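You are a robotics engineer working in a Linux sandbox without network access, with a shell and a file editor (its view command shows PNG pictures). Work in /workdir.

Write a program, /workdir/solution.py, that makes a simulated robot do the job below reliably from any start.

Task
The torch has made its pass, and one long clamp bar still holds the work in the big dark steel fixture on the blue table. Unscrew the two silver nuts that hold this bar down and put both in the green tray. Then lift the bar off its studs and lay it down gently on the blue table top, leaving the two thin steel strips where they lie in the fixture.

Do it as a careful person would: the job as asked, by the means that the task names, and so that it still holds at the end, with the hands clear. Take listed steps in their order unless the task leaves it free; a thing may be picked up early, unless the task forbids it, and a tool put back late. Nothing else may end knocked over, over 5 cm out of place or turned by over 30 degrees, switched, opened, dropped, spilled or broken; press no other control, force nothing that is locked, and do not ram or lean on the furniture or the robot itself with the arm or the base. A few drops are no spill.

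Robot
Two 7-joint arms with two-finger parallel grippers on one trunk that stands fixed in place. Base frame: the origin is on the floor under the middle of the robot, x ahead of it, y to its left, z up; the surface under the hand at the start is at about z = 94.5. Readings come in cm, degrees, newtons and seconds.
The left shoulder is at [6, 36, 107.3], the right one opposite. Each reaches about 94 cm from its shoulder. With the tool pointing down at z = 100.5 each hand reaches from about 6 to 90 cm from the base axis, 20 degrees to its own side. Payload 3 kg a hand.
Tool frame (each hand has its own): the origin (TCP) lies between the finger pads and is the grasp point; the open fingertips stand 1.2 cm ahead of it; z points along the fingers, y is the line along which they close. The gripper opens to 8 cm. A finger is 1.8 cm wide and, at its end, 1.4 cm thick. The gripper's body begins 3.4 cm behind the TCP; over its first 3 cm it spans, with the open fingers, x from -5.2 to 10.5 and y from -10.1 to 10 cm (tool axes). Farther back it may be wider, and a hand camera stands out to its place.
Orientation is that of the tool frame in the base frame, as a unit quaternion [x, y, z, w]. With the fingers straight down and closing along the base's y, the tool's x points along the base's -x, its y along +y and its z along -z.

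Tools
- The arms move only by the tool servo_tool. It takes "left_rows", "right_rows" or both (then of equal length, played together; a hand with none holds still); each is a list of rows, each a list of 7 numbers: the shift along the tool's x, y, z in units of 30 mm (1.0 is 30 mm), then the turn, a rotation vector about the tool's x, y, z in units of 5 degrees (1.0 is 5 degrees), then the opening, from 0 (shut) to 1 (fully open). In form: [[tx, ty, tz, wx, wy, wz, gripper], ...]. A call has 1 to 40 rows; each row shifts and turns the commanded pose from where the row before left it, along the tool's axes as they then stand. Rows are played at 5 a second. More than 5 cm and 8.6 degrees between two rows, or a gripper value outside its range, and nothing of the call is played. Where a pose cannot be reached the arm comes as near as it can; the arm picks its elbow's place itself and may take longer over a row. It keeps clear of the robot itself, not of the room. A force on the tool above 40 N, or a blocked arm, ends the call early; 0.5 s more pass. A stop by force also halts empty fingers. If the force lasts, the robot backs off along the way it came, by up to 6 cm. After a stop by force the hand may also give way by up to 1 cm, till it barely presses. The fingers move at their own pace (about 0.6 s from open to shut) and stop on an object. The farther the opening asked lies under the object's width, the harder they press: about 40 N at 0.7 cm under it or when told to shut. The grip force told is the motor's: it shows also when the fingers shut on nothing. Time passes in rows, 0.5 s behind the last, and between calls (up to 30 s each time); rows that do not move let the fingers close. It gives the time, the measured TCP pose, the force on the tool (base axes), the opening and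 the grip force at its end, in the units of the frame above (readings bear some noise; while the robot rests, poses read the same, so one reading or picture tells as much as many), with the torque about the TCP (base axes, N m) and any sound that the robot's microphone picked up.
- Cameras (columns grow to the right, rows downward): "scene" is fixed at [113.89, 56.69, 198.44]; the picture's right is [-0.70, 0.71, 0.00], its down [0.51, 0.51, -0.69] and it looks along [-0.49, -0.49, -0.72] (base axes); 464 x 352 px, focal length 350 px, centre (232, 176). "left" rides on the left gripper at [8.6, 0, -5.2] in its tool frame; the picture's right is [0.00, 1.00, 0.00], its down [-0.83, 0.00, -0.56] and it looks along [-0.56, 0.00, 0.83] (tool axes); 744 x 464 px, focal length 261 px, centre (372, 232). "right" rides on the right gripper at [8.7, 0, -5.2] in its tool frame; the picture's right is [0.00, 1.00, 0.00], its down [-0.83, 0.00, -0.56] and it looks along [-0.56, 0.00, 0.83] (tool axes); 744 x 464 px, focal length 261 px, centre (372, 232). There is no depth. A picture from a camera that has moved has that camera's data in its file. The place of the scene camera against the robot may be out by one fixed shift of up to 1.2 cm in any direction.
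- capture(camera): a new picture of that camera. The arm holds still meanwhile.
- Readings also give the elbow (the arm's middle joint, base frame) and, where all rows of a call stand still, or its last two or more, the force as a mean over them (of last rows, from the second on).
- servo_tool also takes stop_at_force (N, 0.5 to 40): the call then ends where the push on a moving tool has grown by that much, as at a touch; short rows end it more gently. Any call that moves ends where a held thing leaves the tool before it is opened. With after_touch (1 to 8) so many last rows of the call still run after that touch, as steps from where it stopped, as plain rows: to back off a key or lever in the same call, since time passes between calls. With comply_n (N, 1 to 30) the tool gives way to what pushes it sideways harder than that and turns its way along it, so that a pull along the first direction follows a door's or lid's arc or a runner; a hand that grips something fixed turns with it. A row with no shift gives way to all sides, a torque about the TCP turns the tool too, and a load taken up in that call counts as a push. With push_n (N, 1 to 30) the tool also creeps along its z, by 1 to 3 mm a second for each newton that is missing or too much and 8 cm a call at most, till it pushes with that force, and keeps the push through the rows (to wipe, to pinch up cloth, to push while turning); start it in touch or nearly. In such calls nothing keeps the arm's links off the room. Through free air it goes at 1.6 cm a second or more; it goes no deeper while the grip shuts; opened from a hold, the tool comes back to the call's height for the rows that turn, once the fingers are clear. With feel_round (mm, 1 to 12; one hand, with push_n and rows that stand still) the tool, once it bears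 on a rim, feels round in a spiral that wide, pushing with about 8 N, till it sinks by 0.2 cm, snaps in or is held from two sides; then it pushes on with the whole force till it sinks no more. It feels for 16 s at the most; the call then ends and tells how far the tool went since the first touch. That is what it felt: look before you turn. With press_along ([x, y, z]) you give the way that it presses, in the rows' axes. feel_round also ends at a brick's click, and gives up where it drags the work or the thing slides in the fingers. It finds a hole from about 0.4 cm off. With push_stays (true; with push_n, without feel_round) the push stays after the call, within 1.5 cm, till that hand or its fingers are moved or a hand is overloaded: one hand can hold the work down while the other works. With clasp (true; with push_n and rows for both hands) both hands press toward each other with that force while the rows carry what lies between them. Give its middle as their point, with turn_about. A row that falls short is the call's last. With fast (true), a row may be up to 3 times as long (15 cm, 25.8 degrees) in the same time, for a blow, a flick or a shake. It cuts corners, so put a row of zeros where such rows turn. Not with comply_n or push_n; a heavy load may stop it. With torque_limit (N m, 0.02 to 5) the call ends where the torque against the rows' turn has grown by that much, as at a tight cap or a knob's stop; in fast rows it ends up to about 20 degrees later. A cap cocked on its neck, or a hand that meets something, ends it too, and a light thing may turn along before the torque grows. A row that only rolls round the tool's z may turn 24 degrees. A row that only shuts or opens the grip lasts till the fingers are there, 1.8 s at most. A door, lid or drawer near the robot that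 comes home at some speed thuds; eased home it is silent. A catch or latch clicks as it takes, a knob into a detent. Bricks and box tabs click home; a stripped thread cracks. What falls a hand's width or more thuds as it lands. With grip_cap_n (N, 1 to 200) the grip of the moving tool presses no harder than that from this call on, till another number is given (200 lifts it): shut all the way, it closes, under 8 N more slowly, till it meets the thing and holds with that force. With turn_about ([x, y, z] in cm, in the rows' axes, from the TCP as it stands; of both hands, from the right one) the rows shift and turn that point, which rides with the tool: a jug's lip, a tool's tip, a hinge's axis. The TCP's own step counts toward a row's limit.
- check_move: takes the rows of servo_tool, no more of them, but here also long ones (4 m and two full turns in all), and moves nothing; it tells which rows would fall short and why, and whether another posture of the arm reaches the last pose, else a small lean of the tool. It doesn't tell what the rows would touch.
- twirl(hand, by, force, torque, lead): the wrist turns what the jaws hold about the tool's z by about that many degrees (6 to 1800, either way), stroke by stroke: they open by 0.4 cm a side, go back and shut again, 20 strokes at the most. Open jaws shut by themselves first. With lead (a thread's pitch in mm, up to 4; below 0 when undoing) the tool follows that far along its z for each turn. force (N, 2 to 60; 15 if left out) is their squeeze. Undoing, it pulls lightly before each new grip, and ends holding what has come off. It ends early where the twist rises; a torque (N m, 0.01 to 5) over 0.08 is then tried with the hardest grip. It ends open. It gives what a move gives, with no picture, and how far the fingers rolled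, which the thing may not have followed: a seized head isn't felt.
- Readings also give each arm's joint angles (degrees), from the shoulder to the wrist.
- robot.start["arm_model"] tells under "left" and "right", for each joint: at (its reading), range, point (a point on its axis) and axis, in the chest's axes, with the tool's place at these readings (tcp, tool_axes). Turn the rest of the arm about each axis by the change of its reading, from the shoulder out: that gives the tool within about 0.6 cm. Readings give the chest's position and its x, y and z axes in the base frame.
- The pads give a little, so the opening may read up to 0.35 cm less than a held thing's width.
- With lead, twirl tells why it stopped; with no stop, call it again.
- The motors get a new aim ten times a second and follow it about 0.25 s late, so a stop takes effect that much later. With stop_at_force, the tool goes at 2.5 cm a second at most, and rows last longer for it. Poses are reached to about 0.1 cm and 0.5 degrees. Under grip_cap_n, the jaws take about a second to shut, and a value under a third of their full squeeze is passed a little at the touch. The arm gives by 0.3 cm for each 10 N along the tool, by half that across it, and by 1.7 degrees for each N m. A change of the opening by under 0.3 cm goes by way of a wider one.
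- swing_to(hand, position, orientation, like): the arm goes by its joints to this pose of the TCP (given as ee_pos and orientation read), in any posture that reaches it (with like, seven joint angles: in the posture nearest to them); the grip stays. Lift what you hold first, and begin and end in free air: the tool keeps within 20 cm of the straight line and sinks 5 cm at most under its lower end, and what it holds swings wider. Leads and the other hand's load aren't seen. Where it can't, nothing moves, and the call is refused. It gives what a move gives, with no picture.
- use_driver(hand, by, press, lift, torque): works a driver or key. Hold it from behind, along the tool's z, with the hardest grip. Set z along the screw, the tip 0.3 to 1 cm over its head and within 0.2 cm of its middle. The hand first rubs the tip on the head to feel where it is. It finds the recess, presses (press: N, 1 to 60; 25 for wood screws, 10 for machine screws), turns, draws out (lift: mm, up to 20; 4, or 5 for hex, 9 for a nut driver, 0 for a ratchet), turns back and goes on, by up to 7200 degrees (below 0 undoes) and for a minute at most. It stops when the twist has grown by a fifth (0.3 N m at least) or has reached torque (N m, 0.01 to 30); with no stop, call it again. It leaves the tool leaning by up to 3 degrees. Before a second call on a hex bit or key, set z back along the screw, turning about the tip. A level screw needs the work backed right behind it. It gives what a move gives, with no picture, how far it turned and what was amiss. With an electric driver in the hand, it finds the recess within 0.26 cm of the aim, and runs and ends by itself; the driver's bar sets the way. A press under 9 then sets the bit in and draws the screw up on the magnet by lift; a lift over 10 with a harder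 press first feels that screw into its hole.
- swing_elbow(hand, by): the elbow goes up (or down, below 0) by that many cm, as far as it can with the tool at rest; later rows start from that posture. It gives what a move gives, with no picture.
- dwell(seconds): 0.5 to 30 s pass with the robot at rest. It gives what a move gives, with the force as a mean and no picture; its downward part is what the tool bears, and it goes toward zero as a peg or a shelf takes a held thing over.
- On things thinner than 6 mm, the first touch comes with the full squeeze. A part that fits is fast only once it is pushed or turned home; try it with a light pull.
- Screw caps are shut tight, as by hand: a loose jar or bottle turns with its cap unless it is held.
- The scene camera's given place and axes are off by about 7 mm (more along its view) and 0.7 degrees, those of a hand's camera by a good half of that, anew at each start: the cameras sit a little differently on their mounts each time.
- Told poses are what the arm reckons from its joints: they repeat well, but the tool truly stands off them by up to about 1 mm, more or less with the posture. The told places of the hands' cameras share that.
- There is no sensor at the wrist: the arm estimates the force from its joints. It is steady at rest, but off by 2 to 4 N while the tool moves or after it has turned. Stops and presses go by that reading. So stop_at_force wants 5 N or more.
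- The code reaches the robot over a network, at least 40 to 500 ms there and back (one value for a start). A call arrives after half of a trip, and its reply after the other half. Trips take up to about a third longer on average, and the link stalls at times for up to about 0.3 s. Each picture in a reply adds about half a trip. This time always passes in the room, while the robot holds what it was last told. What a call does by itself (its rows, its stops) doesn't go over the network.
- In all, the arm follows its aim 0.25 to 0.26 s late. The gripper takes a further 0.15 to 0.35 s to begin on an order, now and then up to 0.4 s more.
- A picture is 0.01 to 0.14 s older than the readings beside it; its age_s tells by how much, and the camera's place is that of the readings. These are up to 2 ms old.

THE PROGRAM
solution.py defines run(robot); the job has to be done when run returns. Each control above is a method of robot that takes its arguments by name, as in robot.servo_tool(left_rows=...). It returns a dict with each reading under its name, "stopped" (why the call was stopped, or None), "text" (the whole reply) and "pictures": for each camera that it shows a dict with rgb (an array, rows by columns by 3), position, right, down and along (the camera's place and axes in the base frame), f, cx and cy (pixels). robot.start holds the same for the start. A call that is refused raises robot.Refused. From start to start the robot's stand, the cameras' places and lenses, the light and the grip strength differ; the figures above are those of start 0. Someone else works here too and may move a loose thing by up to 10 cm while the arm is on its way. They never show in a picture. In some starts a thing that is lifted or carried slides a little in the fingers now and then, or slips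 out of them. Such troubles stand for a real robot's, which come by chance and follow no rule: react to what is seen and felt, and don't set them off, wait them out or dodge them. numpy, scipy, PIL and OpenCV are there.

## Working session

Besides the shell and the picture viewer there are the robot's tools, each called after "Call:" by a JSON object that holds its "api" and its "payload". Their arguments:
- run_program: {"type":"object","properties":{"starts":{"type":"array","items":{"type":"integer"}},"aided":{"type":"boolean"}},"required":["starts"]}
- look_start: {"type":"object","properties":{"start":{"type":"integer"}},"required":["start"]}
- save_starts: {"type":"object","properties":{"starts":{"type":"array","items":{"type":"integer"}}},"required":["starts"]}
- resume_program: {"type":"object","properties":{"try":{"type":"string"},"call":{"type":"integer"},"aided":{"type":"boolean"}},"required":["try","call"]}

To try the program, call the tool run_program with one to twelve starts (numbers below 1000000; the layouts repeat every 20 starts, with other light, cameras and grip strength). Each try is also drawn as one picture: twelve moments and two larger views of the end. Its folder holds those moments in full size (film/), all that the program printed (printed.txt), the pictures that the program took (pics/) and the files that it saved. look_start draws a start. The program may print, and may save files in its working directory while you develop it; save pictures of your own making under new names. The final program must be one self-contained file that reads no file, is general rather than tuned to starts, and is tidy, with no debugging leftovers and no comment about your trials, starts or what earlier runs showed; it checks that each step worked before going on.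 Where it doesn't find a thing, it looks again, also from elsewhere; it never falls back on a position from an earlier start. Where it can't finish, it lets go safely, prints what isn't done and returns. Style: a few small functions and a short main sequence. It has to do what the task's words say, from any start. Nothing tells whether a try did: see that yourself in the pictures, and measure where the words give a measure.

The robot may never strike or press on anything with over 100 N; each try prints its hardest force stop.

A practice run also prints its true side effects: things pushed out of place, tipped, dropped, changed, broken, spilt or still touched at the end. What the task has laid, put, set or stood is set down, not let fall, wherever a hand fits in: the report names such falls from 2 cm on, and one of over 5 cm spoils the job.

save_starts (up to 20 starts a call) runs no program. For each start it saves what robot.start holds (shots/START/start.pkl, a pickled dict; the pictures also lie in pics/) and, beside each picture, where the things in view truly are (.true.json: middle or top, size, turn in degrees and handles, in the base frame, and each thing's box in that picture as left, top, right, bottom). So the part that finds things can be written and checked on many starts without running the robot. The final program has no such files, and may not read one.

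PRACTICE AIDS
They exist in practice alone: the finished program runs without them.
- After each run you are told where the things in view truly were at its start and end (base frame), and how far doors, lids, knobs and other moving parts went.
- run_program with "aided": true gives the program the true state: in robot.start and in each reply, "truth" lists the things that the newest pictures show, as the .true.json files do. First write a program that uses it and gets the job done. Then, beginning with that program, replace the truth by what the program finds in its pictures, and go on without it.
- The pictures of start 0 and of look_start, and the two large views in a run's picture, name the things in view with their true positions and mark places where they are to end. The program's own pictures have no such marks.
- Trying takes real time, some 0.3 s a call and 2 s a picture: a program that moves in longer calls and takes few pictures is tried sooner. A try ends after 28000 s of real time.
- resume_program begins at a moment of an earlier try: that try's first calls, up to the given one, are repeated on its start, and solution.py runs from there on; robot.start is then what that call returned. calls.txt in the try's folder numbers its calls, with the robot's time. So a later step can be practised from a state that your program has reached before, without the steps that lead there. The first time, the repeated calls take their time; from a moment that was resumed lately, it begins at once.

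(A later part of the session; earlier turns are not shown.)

View /workdir/m0.png

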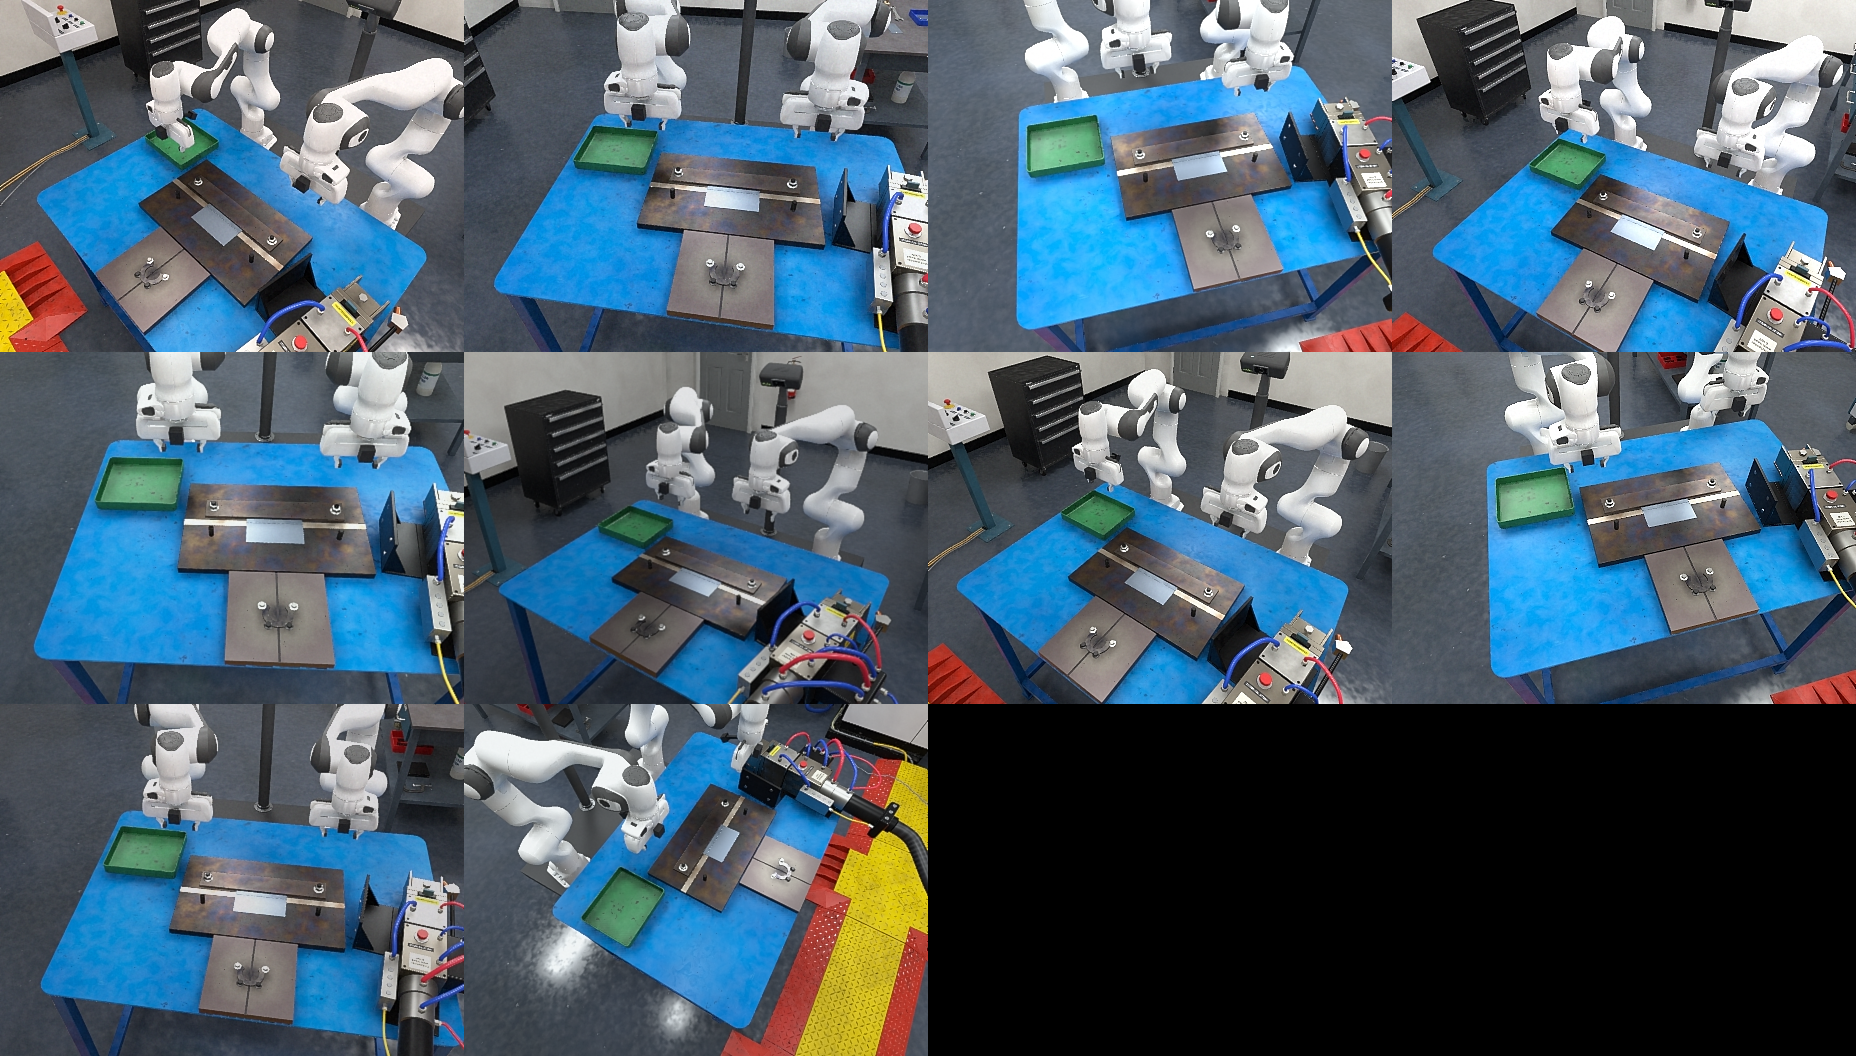

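View /workdir/m1.png

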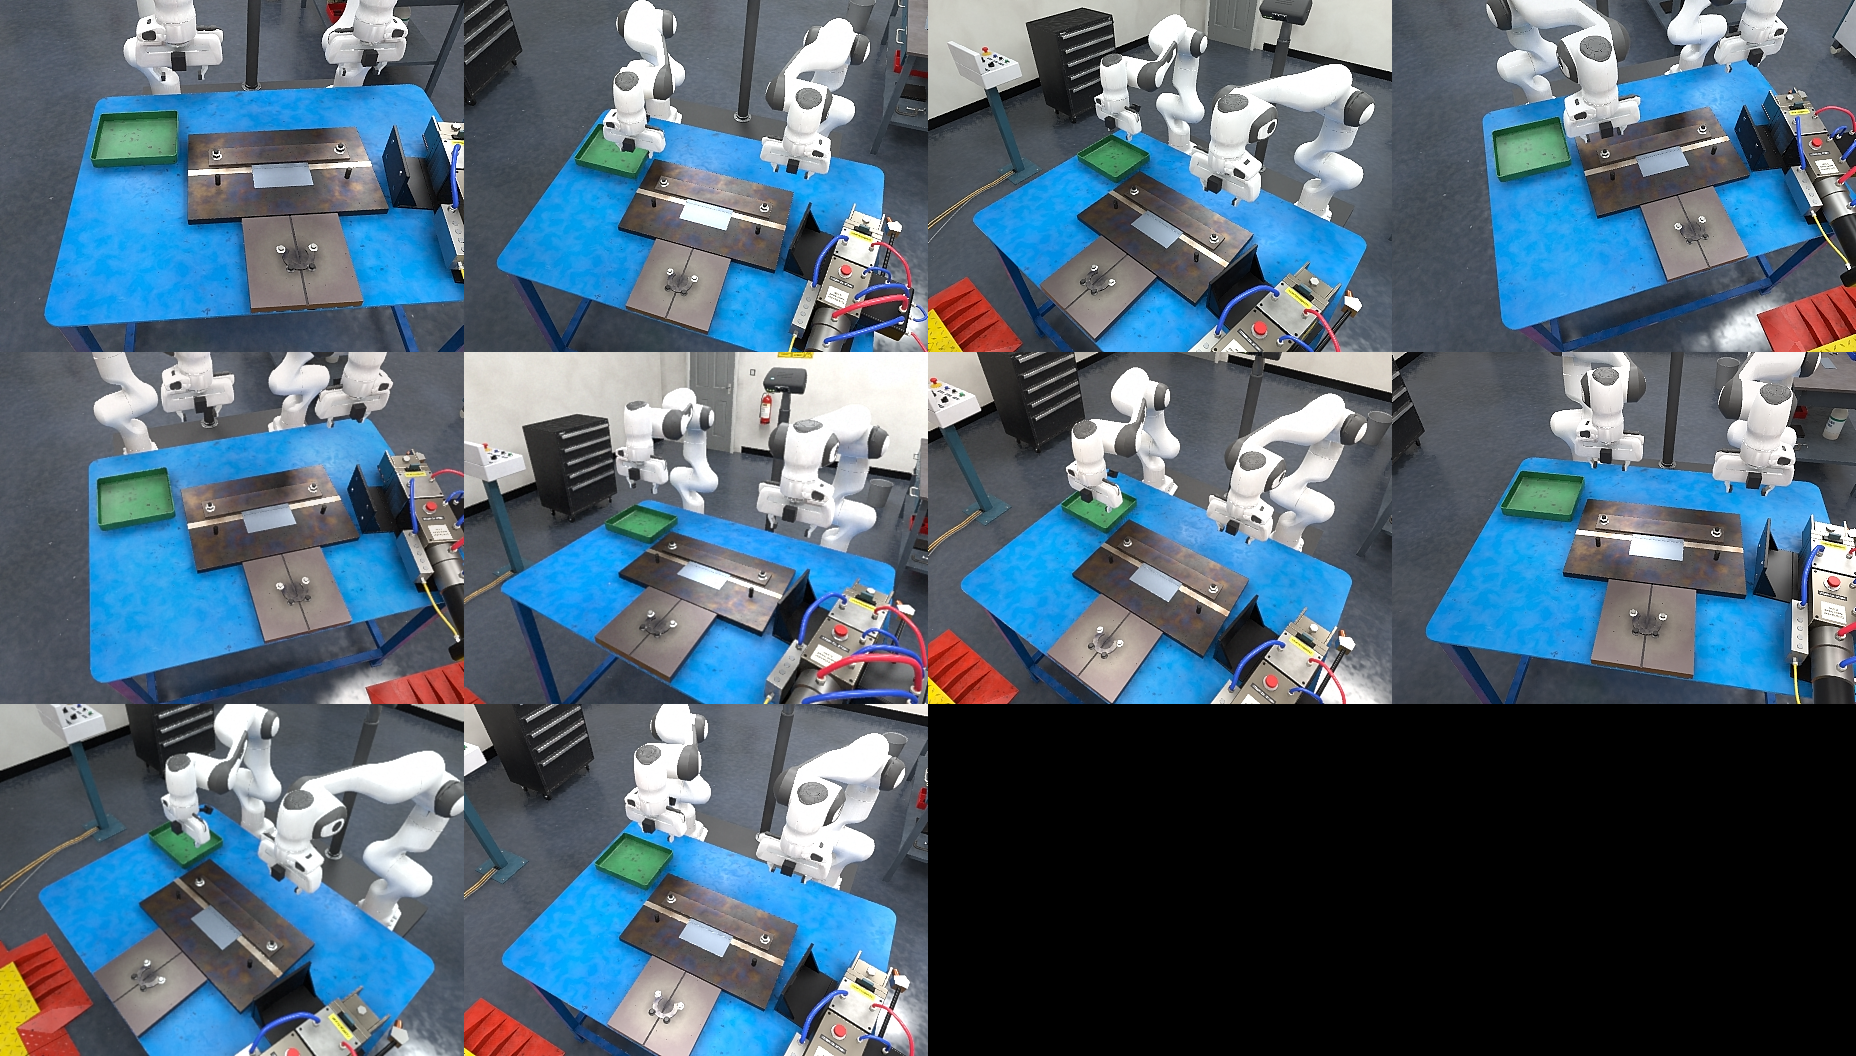

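```bash
cd /workdir; cat > z.py <<'E'
import pickle,json,numpy as np,cv2
def proj(p,X):
    d=np.asarray(X)-p['position']; z=d@p['along']
    return p['cx']+p['f']*(d@p['right'])/z, p['cy']+p['f']*(d@p['down'])/z
tiles=[]
for i in range(20):
    s=pickle.load(open(f'shots/{i}/start.pkl','rb'))
    for c in ['right','left']:
        p=s['pictures'][c]
        th=[t for t in json.load(open(f'shots/{i}/pics/000_{c}.true.json'))['things'] if t['name']=='flange nut']
        if not th: tiles.append(np.zeros((200,200,3),np.uint8)); continue
        t=min(th,key=lambda t:abs(t['centre'][1]-p['position'][1]))
        u,v=proj(p,t['centre'])
        im=cv2.getRectSubPix(p['rgb'],(66,66),(u,v))
        tiles.append(cv2.resize(im,(200,200),interpolation=cv2.INTER_CUBIC))
m=np.vstack([np.hstack(tiles[r*8:r*8+8]) for r in range(5)])
cv2.imwrite('m0.png',m[:,:,::-1])
E
python3 z.py
```

```text
(no output)
```

View /workdir/m0.png

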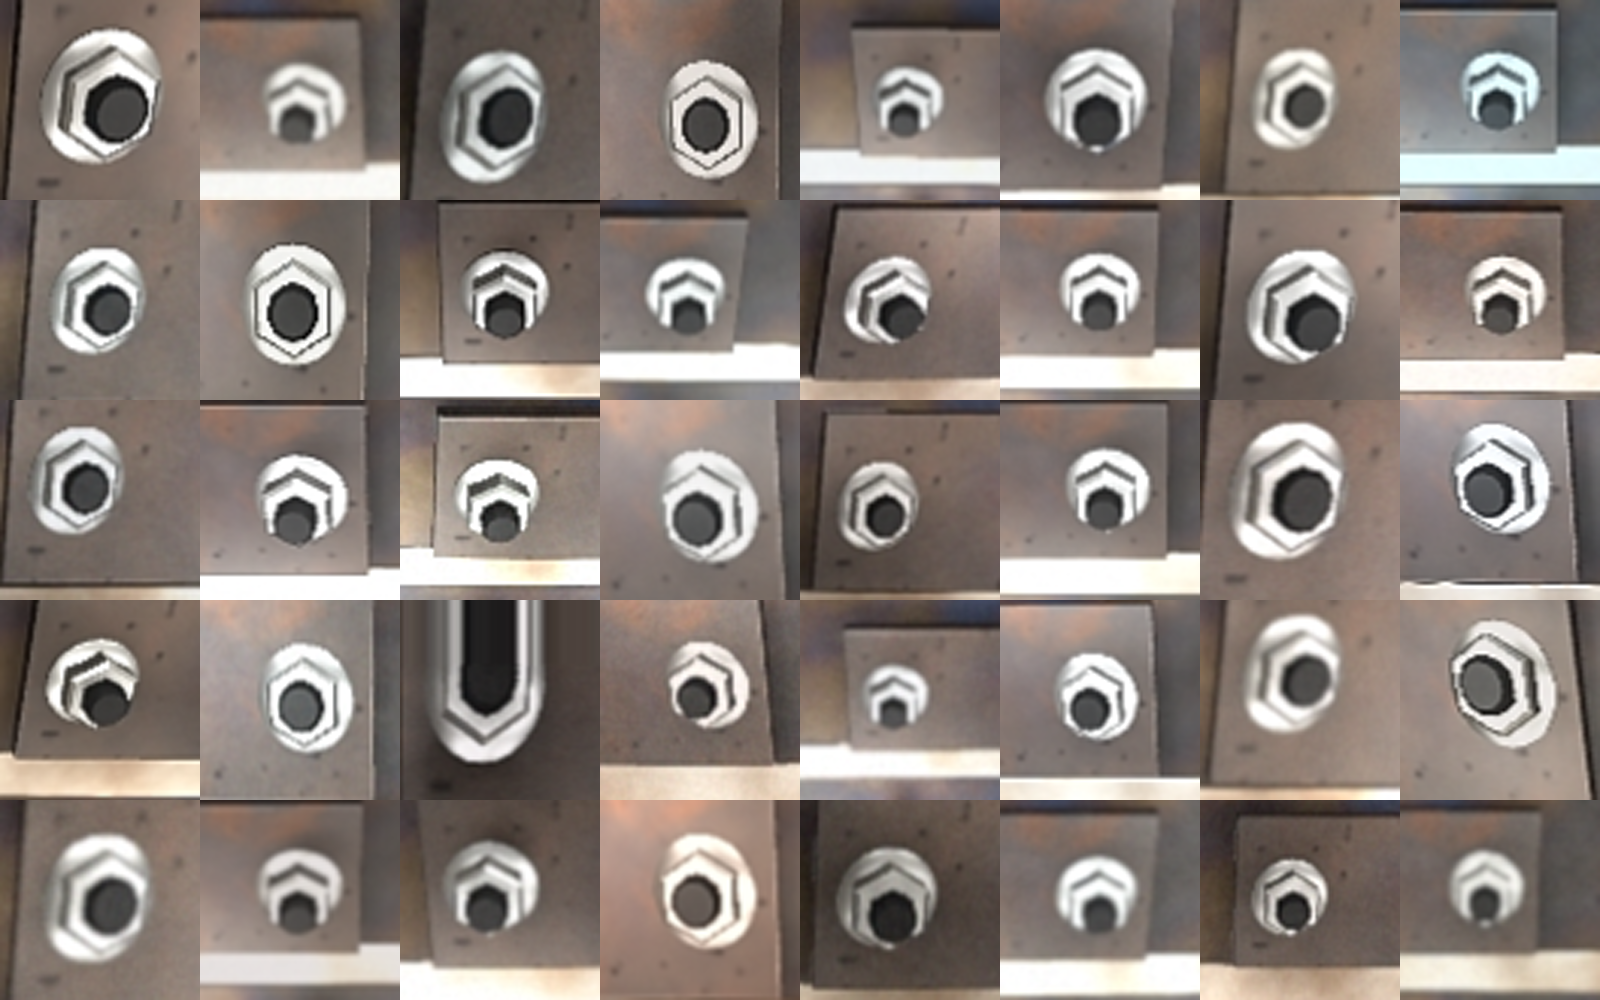

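```bash
cd /workdir; cat > lib0.py <<'E'
import numpy as np, cv2, pickle
from scipy.spatial.transform import Rotation as Rot
DOWN = Rot.from_quat([0,1,0,0])
def down(yaw=0): return Rot.from_euler('z',yaw,degrees=True)*DOWN
class R:
    def __init__(s,robot):
        s.robot=robot; s.now=robot.start; s.grip={h:min(1,robot.start[h+'_finger_gap']/8) for h in ('left','right')}; s.n=0
    def pos(s,h): return np.array(s.now[h+'_ee_pos'])
    def rot(s,h): return Rot.from_quat(s.now[h+'_orientation'])
    def say(s,tag,h):
        n=s.now
        print(tag,'t',n['time_s'],n[h+'_ee_pos'],np.round((s.rot(h)*DOWN.inv()).as_rotvec(degrees=True),1),'F',n[h+'_contact_force'],'T',n[h+'_torque'],'gap',n[h+'_finger_gap'],n[h+'_grip_force'],'J',n[h+'_joint angles'],'stop',n['stopped'], 'pics',list(n.get('pictures',{})))
    def rows(s,h,p,r,n):
        p0,r0=s.pos(h),s.rot(h); w=(r0.inv()*r).as_rotvec()/n; d=(np.asarray(p)-p0)/n
        return [[*((r0*Rot.from_rotvec(w*k)).inv().apply(d)/3),*(np.degrees(w)/5),s.grip[h]] for k in range(n)]
    def go(s,goals,step=3.0,**kw):
        n=1
        for h,(p,r) in goals.items():
            n=max(n,int(np.ceil(np.linalg.norm(np.asarray(p)-s.pos(h))/step)),int(np.ceil(np.degrees((s.rot(h).inv()*r).magnitude())/7)))
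        n=min(n,40)
        s.now=s.robot.servo_tool(**{h+'_rows':[[float(x) for x in row] for row in s.rows(h,p,r,n)] for h,(p,r) in goals.items()},**kw)
        for h in goals: s.say('go',h)
        return s.now
    def jaw(s,hs,g,**kw):
        for h in hs: s.grip[h]=g
        s.now=s.robot.servo_tool(**{h+'_rows':[[0,0,0,0,0,0,g]]*2 for h in hs},**kw)
        for h in hs: s.say('jaw',h)
    def cap(s,c):
        r=s.robot.capture(camera=c); s.last=r
        return r['pictures'][c]
def things(r,name): return [t for t in (r['truth'] if isinstance(r['truth'],list) else r['truth']['things']) if t['name']==name]
E
cat lib0.py > solution.py; cat >> solution.py <<'E'
def run(robot):
    b=R(robot)
    print(robot.start['truth'])
    nuts=sorted({tuple(t['centre']) for t in things(robot.start,'flange nut')},key=lambda c:c[1])
    print(nuts)
    N={'right':np.array(nuts[0]),'left':np.array(nuts[-1])}
    b.grip={'left':0.5,'right':0.5}
    b.go({h:(N[h]+[0,0,8],down()) for h in N})
    print(b.now['text']); print(b.now.keys())
    b.cap('left'); b.cap('right'); print(b.last['text'])
    h='right'
    b.go({h:(N[h]+[0,0,3],down())})
    b.cap(h)
    b.go({h:([*N[h][:2],100.0],down())},step=1,stop_at_force=8)
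    b.cap(h)
    b.jaw([h],0)
    b.cap(h)
    for k in range(5):
        b.now=robot.twirl(hand=h,by=-1800 if k else -360,lead=-1.75,force=30)
        print(b.now['text']); b.say('twirl',h)
        b.cap(h); print(things(b.last,'flange nut'))
        if b.now['stopped'] or b.now[h+'_grip_force']>5: break
    b.cap('scene')
E
```

```text
(no output)
```

Call:
{"api": "run_program", "payload": {"starts": [0], "aided": true}}

```text
start 0: the program ran to its end; ended at 336 s after 20 calls; force stops 0; side effects: none; picture: runs/002_start0/film.png
truly, at the start (base frame, cm): steel clamping fixture middle [62.6, 0.8, 97.6], turned -90.0 degrees; clamp bar middle [57.6, 0.8, 97.8], turned -90.0 degrees; blue table top [63.0, 0.0, 94.5], turned -90.0 degrees; steel coupon middle [58.8, 0.8, 97.1], turned -90.0 degrees; steel coupon middle [66.4, 0.8, 97.1], turned -90.0 degrees; flange nut middle [57.6, -18.0, 99.0], turned -90.0 degrees; flange nut middle [57.6, 19.6, 99.0], turned -90.0 degrees; green finished work tray middle [45.5, -43.0, 96.5], turned -90.0 degrees; cover glass drawer middle [64.0, 51.5, 104.7], slid to -0.0 (shut 0.0, open 8.2); red weld button middle [80.9, 47.6, 108.8], slid to -0.0 (shut 0.0, open 0.5); jig bolt middle [91.2, -3.3, 97.4], turned -90.0 degrees
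truly, at the end (base frame, cm): steel clamping fixture middle [62.6, 0.8, 97.6], turned -90.0 degrees; clamp bar middle [57.6, 0.8, 97.8], turned -90.0 degrees; blue table top [63.0, 0.0, 94.5], turned -90.0 degrees; steel coupon middle [58.8, 0.8, 97.1], turned -90.0 degrees; steel coupon middle [66.4, 0.8, 97.1], turned -90.0 degrees; flange nut middle [57.6, -18.0, 101.2], turned 120.0 degrees; flange nut middle [57.6, 19.6, 99.0], turned -90.0 degrees; green finished work tray middle [45.5, -43.0, 96.5], turned -90.0 degrees; cover glass drawer middle [64.0, 51.5, 104.7], slid to -0.0 (shut 0.0, open 8.2); red weld button middle [80.9, 47.6, 108.8], slid to -0.0 (shut 0.0, open 0.5); jig bolt middle [91.2, -3.3, 97.4], turned -90.0 degrees; jig bolt middle [91.2, 4.9, 97.4], turned -90.0 degrees; square steel workpiece middle [93.1, 0.8, 95.8], turned -90.0 degrees; laser welding torch middle [87.9, 53.3, 105.8], turned -99.0 degrees; curved steel piece middle [93.8, 0.8, 97.4], turned -90.0 degrees; jig bolt middle [96.8, -1.8, 97.4], turned -90.0 degrees
truly, parts that move: cover glass drawer slides from 0 (shut) to 82 (open) mm: -0 at the start, -0 to -0 on the way, -0 at the end; red weld button slides from 0 (shut) to 5 (open) mm: -0 at the start, -0 to -0 on the way, -0 at the end
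8.1
left_ee_pos: [57.58, 19.62, 107.01]
left_orientation: [0.0, 1.0, 0.0, 0.0]
left_contact_force: [0.7, 1.7, 0.2]
left_mean force: [0.68, 1.64, 0.27]
left_torque: [-0.16, 0.06, 0.08]
left_finger_gap: 4.01
left_grip_force: 0.0
left_joint angles: [8.1, -1.0, 9.5, 119.9, 0.2, 61.1, 17.5]
left_elbow: [13.3, 33.61, 138.98]
right_ee_pos: [57.64, -17.97, 101.65]
right_orientation: [0.965, 0.261, -0.003, 0.003]
right_contact_force: [2.5, -2.6, -3.9]
right_mean force: [2.48, -2.57, -3.79]
right_torque: [0.45, 0.69, 0.67]
right_finger_gap: 3.74
right_grip_force: 0.0
right_joint angles: [4.0, 3.5, 15.6, 122.7, -1.7, 54.2, -189.8]
right_elbow: [15.69, -33.12, 138.32]
chest position: [0.02, 0.0, 107.29]
chest axes: [[1.0, 0.0, 0.0], [0.0, 1.0, 0.0], [0.0, 0.0, 1.0]]
fingers rolled: -720.0
strokes: 5
twirl t 258.1 [57.64, -17.97, 101.65] [  -0.5   -0.5 -149.7] F [2.5, -2.6, -3.9] T [0.45, 0.69, 0.67] gap 3.74 0.0 J [4.0, 3.5, 15.6, 122.7, -1.7, 54.2, -189.8] stop None pics []
[{'name': 'flange nut', 'centre': [57.6, -18.0, 100.7], 'size': [2.9, 3.4, 1.5], 'yaw': -60.0, 'tilt': 0, 'foot_top_z': [99.9, 101.4]}, {'name': 'flange nut', 'centre': [57.6, 19.6, 99.0], 'size': [2.9, 3.4, 1.5], 'yaw': -90.0, 'tilt': 0, 'foot_top_z': [98.3, 99.8]}]
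time_s: 334.7
left_ee_pos: [57.58, 19.62, 107.01]
left_orientation: [0.0, 1.0, 0.0, 0.0]
left_contact_force: [1.1, 0.9, 0.2]
left_mean force: [0.99, 0.84, 0.08]
left_torque: [-0.06, 0.14, -0.08]
left_finger_gap: 4.01
left_grip_force: 0.1
left_joint angles: [8.1, -1.0, 9.5, 119.9, 0.2, 61.1, 17.5]
left_elbow: [13.3, 33.61, 138.98]
right_ee_pos: [57.59, -18.0, 102.08]
right_orientation: [0.965, 0.262, 0.007, 0.004]
right_contact_force: [3.1, -3.3, -5.1]
right_mean force: [3.38, -3.39, -5.13]
right_torque: [0.64, 0.64, 0.64]
right_finger_gap: 3.74
right_grip_force: 0.0
right_joint angles: [4.5, 2.6, 15.1, 123.4, -1.5, 53.3, -190.0]
right_elbow: [15.2, -33.09, 138.49]
chest position: [0.02, 0.0, 107.29]
chest axes: [[1.0, 0.0, 0.0], [0.0, 1.0, 0.0], [0.0, 0.0, 1.0]]
fingers rolled: -900.0
strokes: 6
twirl t 334.7 [57.59, -18.0, 102.08] [   1.1   -0.6 -149.6] F [3.1, -3.3, -5.1] T [0.64, 0.64, 0.64] gap 3.74 0.0 J [4.5, 2.6, 15.1, 123.4, -1.5, 53.3, -190.0] stop None pics []
[{'name': 'flange nut', 'centre': [57.6, -18.0, 101.2], 'size': [2.9, 3.4, 1.5], 'yaw': 120.0, 'tilt': 0, 'foot_top_z': [100.4, 101.9]}, {'name': 'flange nut', 'centre': [57.6, 19.6, 99.0], 'size': [2.9, 3.4, 1.5], 'yaw': -90.0, 'tilt': 0, 'foot_top_z': [98.3, 99.8]}]
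```

```bash
cd /workdir/runs/002_start0; ls . pics; cat calls.txt; grep -v -E '^(left_|chest|right_(elbow|joint))' printed.txt | cut -c1-330
```

```text
.:
calls.txt
film
film.png
pics
printed.txt
solution.py

pics:
000_left.json
000_left.png
000_right.json
000_right.png
000_scene.json
000_scene.png
002_left.json
002_left.png
003_right.json
003_right.png
005_right.json
005_right.png
008_right.json
008_right.png
010_right.json
010_right.png
013_right.json
013_right.png
016_right.json
016_right.png
019_right.json
019_right.png
022_right.json
022_right.png
025_right.json
025_right.png
026_scene.json
026_scene.png
1 1.9 s servo_tool
2 2.2 s capture
3 2.7 s capture
4 4.1 s servo_tool
5 4.4 s capture
6 6.2 s servo_tool
7 6.5 s capture
8 8.7 s servo_tool
9 9.0 s capture
10 41.7 s twirl
11 42.0 s capture
12 118.8 s twirl
13 119.2 s capture
14 195.0 s twirl
15 195.3 s capture
16 258.1 s twirl
17 258.4 s capture
18 334.7 s twirl
19 335.1 s capture
20 335.5 s capture
[{'name': 'steel clamping fixture', 'centre': [62.6, 0.8, 97.6], 'size': [55.0, 34.4, 6.2], 'yaw': -90.0, 'tilt': 0, 'foot_top_z': [94.5, 100.7]}, {'name': 'clamp bar', 'centre': [57.6, 0.8, 97.8], 'size': [42.5, 7.0, 1.0], 'yaw': -90.0, 'tilt': 0, 'foot_top_z': [97.3, 98.3]}, {'name': 'blue table', 'top': [63.0, 0.0, 94.5], 'si
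[(57.6, -18.0, 99.0), (57.6, 19.6, 99.0)]
go t 1.9 [57.58, -18.01, 106.96] [ 0.  -0.2  0. ] F [-1.0, 0.3, 0.8] T [0.07, -0.25, 0.02] gap 4.01 0.0 J [10.4, -0.2, 8.8, 119.0, 0.0, 61.0, 19.2] stop None pics []
go t 1.9 [57.6, 19.6, 107.04] [0. 0. 0.] F [0.1, -0.2, 1.4] T [0.02, 0.02, 0.09] gap 4.01 0.0 J [8.1, -0.9, 9.5, 119.7, 0.1, 61.2, 17.5] stop None pics []
time_s: 1.9
right_ee_pos: [57.58, -18.01, 106.96]
right_orientation: [0.0, 1.0, 0.0, 0.002]
right_contact_force: [-1.0, 0.3, 0.8]
right_torque: [0.07, -0.25, 0.02]
right_finger_gap: 4.01
right_grip_force: 0.0
left joints allow a turn about the tool's z of: [220.0, -100.0]
right joints allow a turn about the tool's z of: [90.0, -220.0]
dict_keys(['stopped', 'text', 'time_s', 'left_ee_pos', 'left_orientation', 'left_contact_force', 'left_torque', 'left_finger_gap', 'left_grip_force', 'left_joint angles', 'left_elbow', 'right_ee_pos', 'right_orientation', 'right_contact_force', 'right_torque', 'right_finger_gap', 'right_grip_force', 'right_joint angles', 'right_
taken
go t 4.1 [57.58, -18.0, 102.04] [0.  0.1 0. ] F [-4.3, 2.2, 0.4] T [-0.23, -0.53, -0.24] gap 4.01 0.0 J [10.5, 3.0, 8.9, 122.7, -0.5, 54.4, 19.6] stop None pics []
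go t 6.2 [57.6, -18.01, 99.95] [0.  0.1 0. ] F [2.2, -0.3, 0.2] T [0.22, 0.19, 0.08] gap 4.01 0.1 J [10.5, 4.5, 8.8, 124.1, -0.8, 51.5, 19.9] stop None pics []
jaw t 8.7 [57.6, -18.0, 99.97] [0.  0.1 0. ] F [2.2, 0.5, 0.4] T [0.19, 0.21, 0.02] gap 2.33 39.7 J [10.5, 4.5, 8.8, 124.1, -0.9, 51.5, 19.9] stop None pics []
time_s: 41.7
right_ee_pos: [57.62, -17.99, 100.19]
right_orientation: [1.0, -0.003, 0.003, 0.001]
right_contact_force: [4.4, -1.0, -4.4]
right_mean force: [4.47, -0.87, -4.11]
right_torque: [0.36, 0.91, 0.48]
right_finger_gap: 3.65
right_grip_force: 0.0
fingers rolled: -360.0
strokes: 4
twirl t 41.7 [57.62, -17.99, 100.19] [ -0.5   0.2 179.7] F [4.4, -1.0, -4.4] T [0.36, 0.91, 0.48] gap 3.65 0.0 J [3.9, 4.3, 15.6, 124.1, -1.7, 51.4, -159.2] stop None pics []
[{'name': 'flange nut', 'centre': [57.6, -18.0, 99.2], 'size': [2.9, 3.4, 1.5], 'yaw': -90.0, 'tilt': 0, 'foot_top_z': [98.5, 100.0]}, {'name': 'flange nut', 'centre': [57.6, 19.6, 99.0], 'size': [2.9, 3.4, 1.5], 'yaw': -90.0, 'tilt': 0, 'foot_top_z': [98.3, 99.8]}]
time_s: 118.8
right_ee_pos: [57.71, -17.96, 100.78]
right_orientation: [0.967, 0.254, 0.002, -0.001]
right_contact_force: [3.0, -1.6, -3.0]
right_mean force: [2.97, -1.78, -3.05]
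right_torque: [0.17, 0.71, 0.52]
right_finger_gap: 3.74
right_grip_force: 0.0
fingers rolled: -930.0
strokes: 6
twirl t 118.8 [57.71, -17.96, 100.78] [   0.3    0.2 -150.6] F [3.0, -1.6, -3.0] T [0.17, 0.71, 0.52] gap 3.74 0.0 J [3.6, 4.1, 15.8, 123.6, -1.2, 52.2, -189.3] stop None pics []
[{'name': 'flange nut', 'centre': [57.6, -18.0, 99.8], 'size': [2.9, 3.4, 1.5], 'yaw': 119.0, 'tilt': 0, 'foot_top_z': [99.0, 100.5]}, {'name': 'flange nut', 'centre': [57.6, 19.6, 99.0], 'size': [2.9, 3.4, 1.5], 'yaw': -90.0, 'tilt': 0, 'foot_top_z': [98.3, 99.8]}]
time_s: 195.0
right_ee_pos: [57.59, -18.0, 101.24]
right_orientation: [0.966, 0.258, -0.005, 0.0]
right_contact_force: [4.0, -0.5, -4.5]
right_mean force: [3.89, -0.7, -4.28]
right_torque: [0.33, 0.74, 0.56]
right_finger_gap: 3.74
right_grip_force: 0.0
fingers rolled: -900.0
strokes: 6
twirl t 195.0 [57.59, -18.0, 101.24] [  -0.8    0.  -150.1] F [4.0, -0.5, -4.5] T [0.33, 0.74, 0.56] gap 3.74 0.0 J [3.9, 3.9, 15.5, 122.8, -1.3, 54.1, -189.7] stop None pics []
[{'name': 'flange nut', 'centre': [57.6, -18.0, 100.3], 'size': [2.9, 3.4, 1.5], 'yaw': -60.0, 'tilt': 0, 'foot_top_z': [99.5, 101.0]}, {'name': 'flange nut', 'centre': [57.6, 19.6, 99.0], 'size': [2.9, 3.4, 1.5], 'yaw': -90.0, 'tilt': 0, 'foot_top_z': [98.3, 99.8]}]
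time_s: 258.1
right_ee_pos: [57.64, -17.97, 101.65]
right_orientation: [0.965, 0.261, -0.003, 0.003]
right_contact_force: [2.5, -2.6, -3.9]
right_mean force: [2.48, -2.57, -3.79]
right_torque: [0.45, 0.69, 0.67]
right_finger_gap: 3.74
right_grip_force: 0.0
fingers rolled: -720.0
strokes: 5
twirl t 258.1 [57.64, -17.97, 101.65] [  -0.5   -0.5 -149.7] F [2.5, -2.6, -3.9] T [0.45, 0.69, 0.67] gap 3.74 0.0 J [4.0, 3.5, 15.6, 122.7, -1.7, 54.2, -189.8] stop None pics []
[{'name': 'flange nut', 'centre': [57.6, -18.0, 100.7], 'size': [2.9, 3.4, 1.5], 'yaw': -60.0, 'tilt': 0, 'foot_top_z': [99.9, 101.4]}, {'name': 'flange nut', 'centre': [57.6, 19.6, 99.0], 'size': [2.9, 3.4, 1.5], 'yaw': -90.0, 'tilt': 0, 'foot_top_z': [98.3, 99.8]}]
time_s: 334.7
right_ee_pos: [57.59, -18.0, 102.08]
right_orientation: [0.965, 0.262, 0.007, 0.004]
right_contact_force: [3.1, -3.3, -5.1]
right_mean force: [3.38, -3.39, -5.13]
right_torque: [0.64, 0.64, 0.64]
right_finger_gap: 3.74
right_grip_force: 0.0
fingers rolled: -900.0
strokes: 6
twirl t 334.7 [57.59, -18.0, 102.08] [   1.1   -0.6 -149.6] F [3.1, -3.3, -5.1] T [0.64, 0.64, 0.64] gap 3.74 0.0 J [4.5, 2.6, 15.1, 123.4, -1.5, 53.3, -190.0] stop None pics []
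[{'name': 'flange nut', 'centre': [57.6, -18.0, 101.2], 'size': [2.9, 3.4, 1.5], 'yaw': 120.0, 'tilt': 0, 'foot_top_z': [100.4, 101.9]}, {'name': 'flange nut', 'centre': [57.6, 19.6, 99.0], 'size': [2.9, 3.4, 1.5], 'yaw': -90.0, 'tilt': 0, 'foot_top_z': [98.3, 99.8]}]
```

View /workdir/runs/002_start0/film.png

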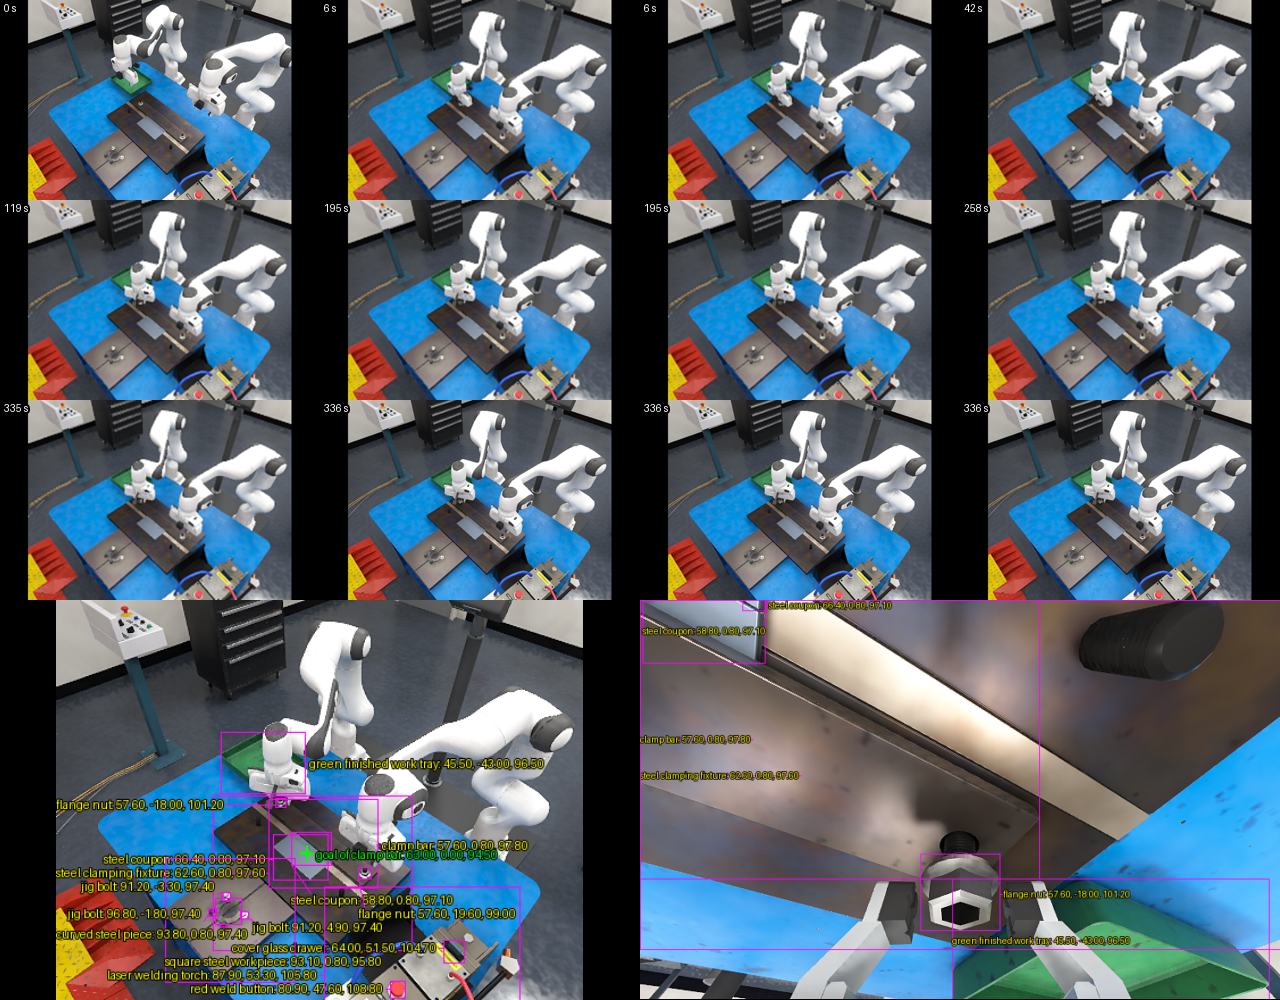

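```bash
cd /workdir; cat > mont.py <<'E'
import sys,cv2,numpy as np
out=sys.argv[1]; cols=int(sys.argv[2]); fs=sys.argv[3:]
ims=[cv2.resize(cv2.imread(f),(744,464)) for f in fs]
for im,f in zip(ims,fs): cv2.putText(im,f[-32:],(5,15),0,0.5,(0,255,255),1)
while len(ims)%cols: ims.append(ims[0]*0)
cv2.imwrite(out,np.vstack([np.hstack(ims[i:i+cols]) for i in range(0,len(ims),cols)]))
E
p=runs/002_start0/pics; python3 mont.py m0.png 2 $p/002_left.png $p/003_right.png $p/005_right.png $p/010_right.png $p/016_right.png $p/025_right.png
```

```text
(no output)
```

View /workdir/m0.png

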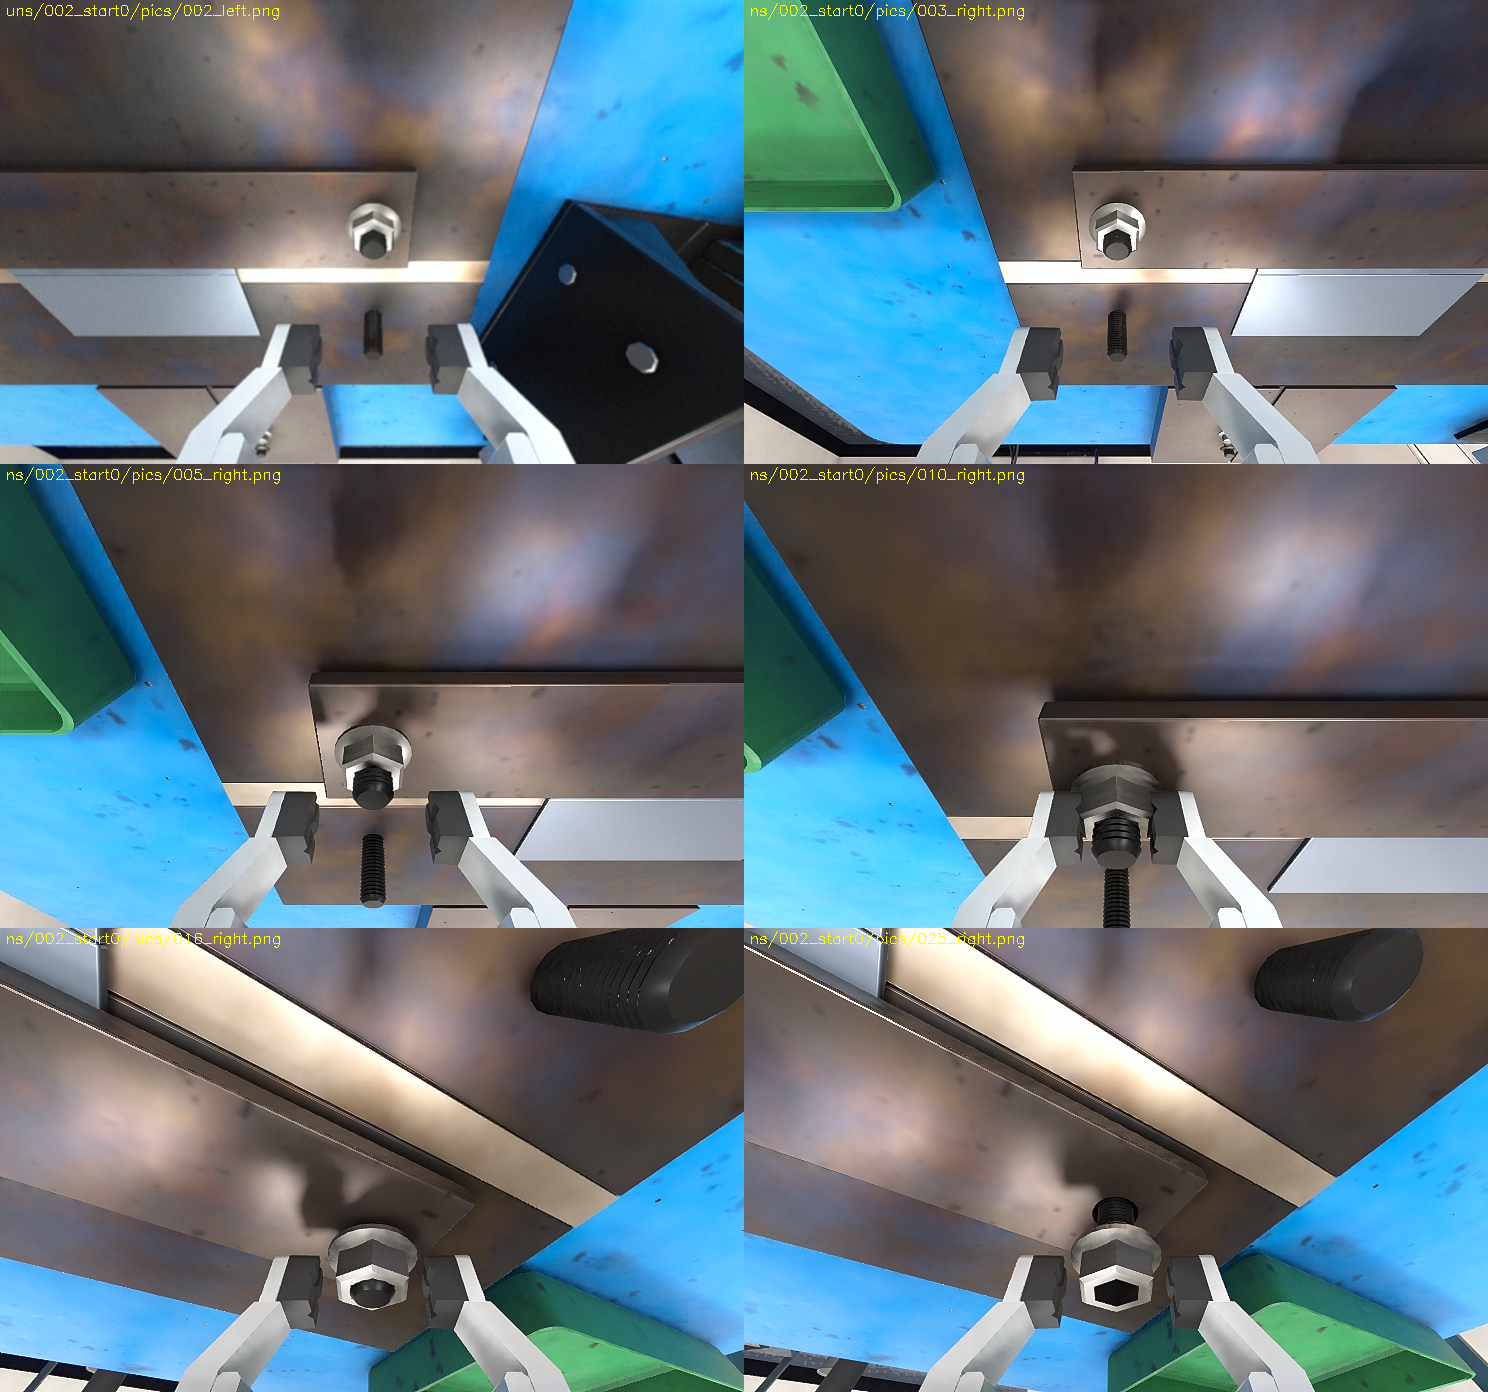

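```bash
cd /workdir; cat lib0.py > solution.py; cat >> solution.py <<'E'
def short(r): return ' | '.join(l for l in r['text'].split('\n') if not l.startswith(('left_','right_','chest')))
def run(robot):
    b=R(robot)
    h='right'
    for k in range(3):
        b.now=robot.twirl(hand=h,by=-1800,lead=-2.0,force=30)
        print(short(b.now)); b.say('twirl',h); print({k:v for k,v in b.now.items() if not k.startswith(('left_','right_','chest','text','truth'))})
        b.cap(h); print(things(b.last,'flange nut'))
        if b.now['stopped'] or b.now[h+'_grip_force']>5: break
    b.grip[h]=0
    b.go({h:(b.pos(h)+[0,0,3],b.rot(h))},step=1,stop_at_force=10)
    b.cap(h); print(things(b.last,'flange nut'))
    b.go({h:(b.pos(h)+[0,0,6],b.rot(h))})
    b.go({h:(b.pos(h),down(-80))})
    b.go({h:([45.5,-43,108],down(0))})
    b.cap(h); print(things(b.last,'flange nut'))
    b.go({h:([45.5,-43,98],down(0))})
    b.go({h:([45.5,-43,95],down(0))},step=0.3,stop_at_force=6)
    b.cap(h); print(things(b.last,'flange nut'))
    b.jaw([h],0.5)
    b.go({h:([45.5,-43,108],down(0))})
    b.cap(h); print(things(b.last,'flange nut'))
    b.go({h:([60,-50,120],down(0))})
    for p in ([45.5,-43,97],[40,-36,97],[45.5,-36,97],[50,-36,97],[55,-40,97]):
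      for tilt in (0,20,35):
        r=Rot.from_euler('z',-60,degrees=True)*Rot.from_euler('y',-tilt,degrees=True)*DOWN
        rows=b.rows('left',p,r,4)
        print(p,tilt,short(robot.check_move(left_rows=[[float(x) for x in q] for q in rows])))
    h='left'
    b.go({h:([57.6,19.6,102],down(0))})
    b.go({h:([57.6,19.6,100],down(0))},step=1,stop_at_force=8)
    b.jaw([h],0)
    for k in range(7):
        b.now=robot.twirl(hand=h,by=-1800,lead=-2.0,force=30)
        print(short(b.now)); b.say('twirl',h)
        b.cap(h); print(things(b.last,'flange nut'))
        if b.now['stopped'] or b.now[h+'_grip_force']>5: break
    b.cap('scene')
E
```

```text
(no output)
```

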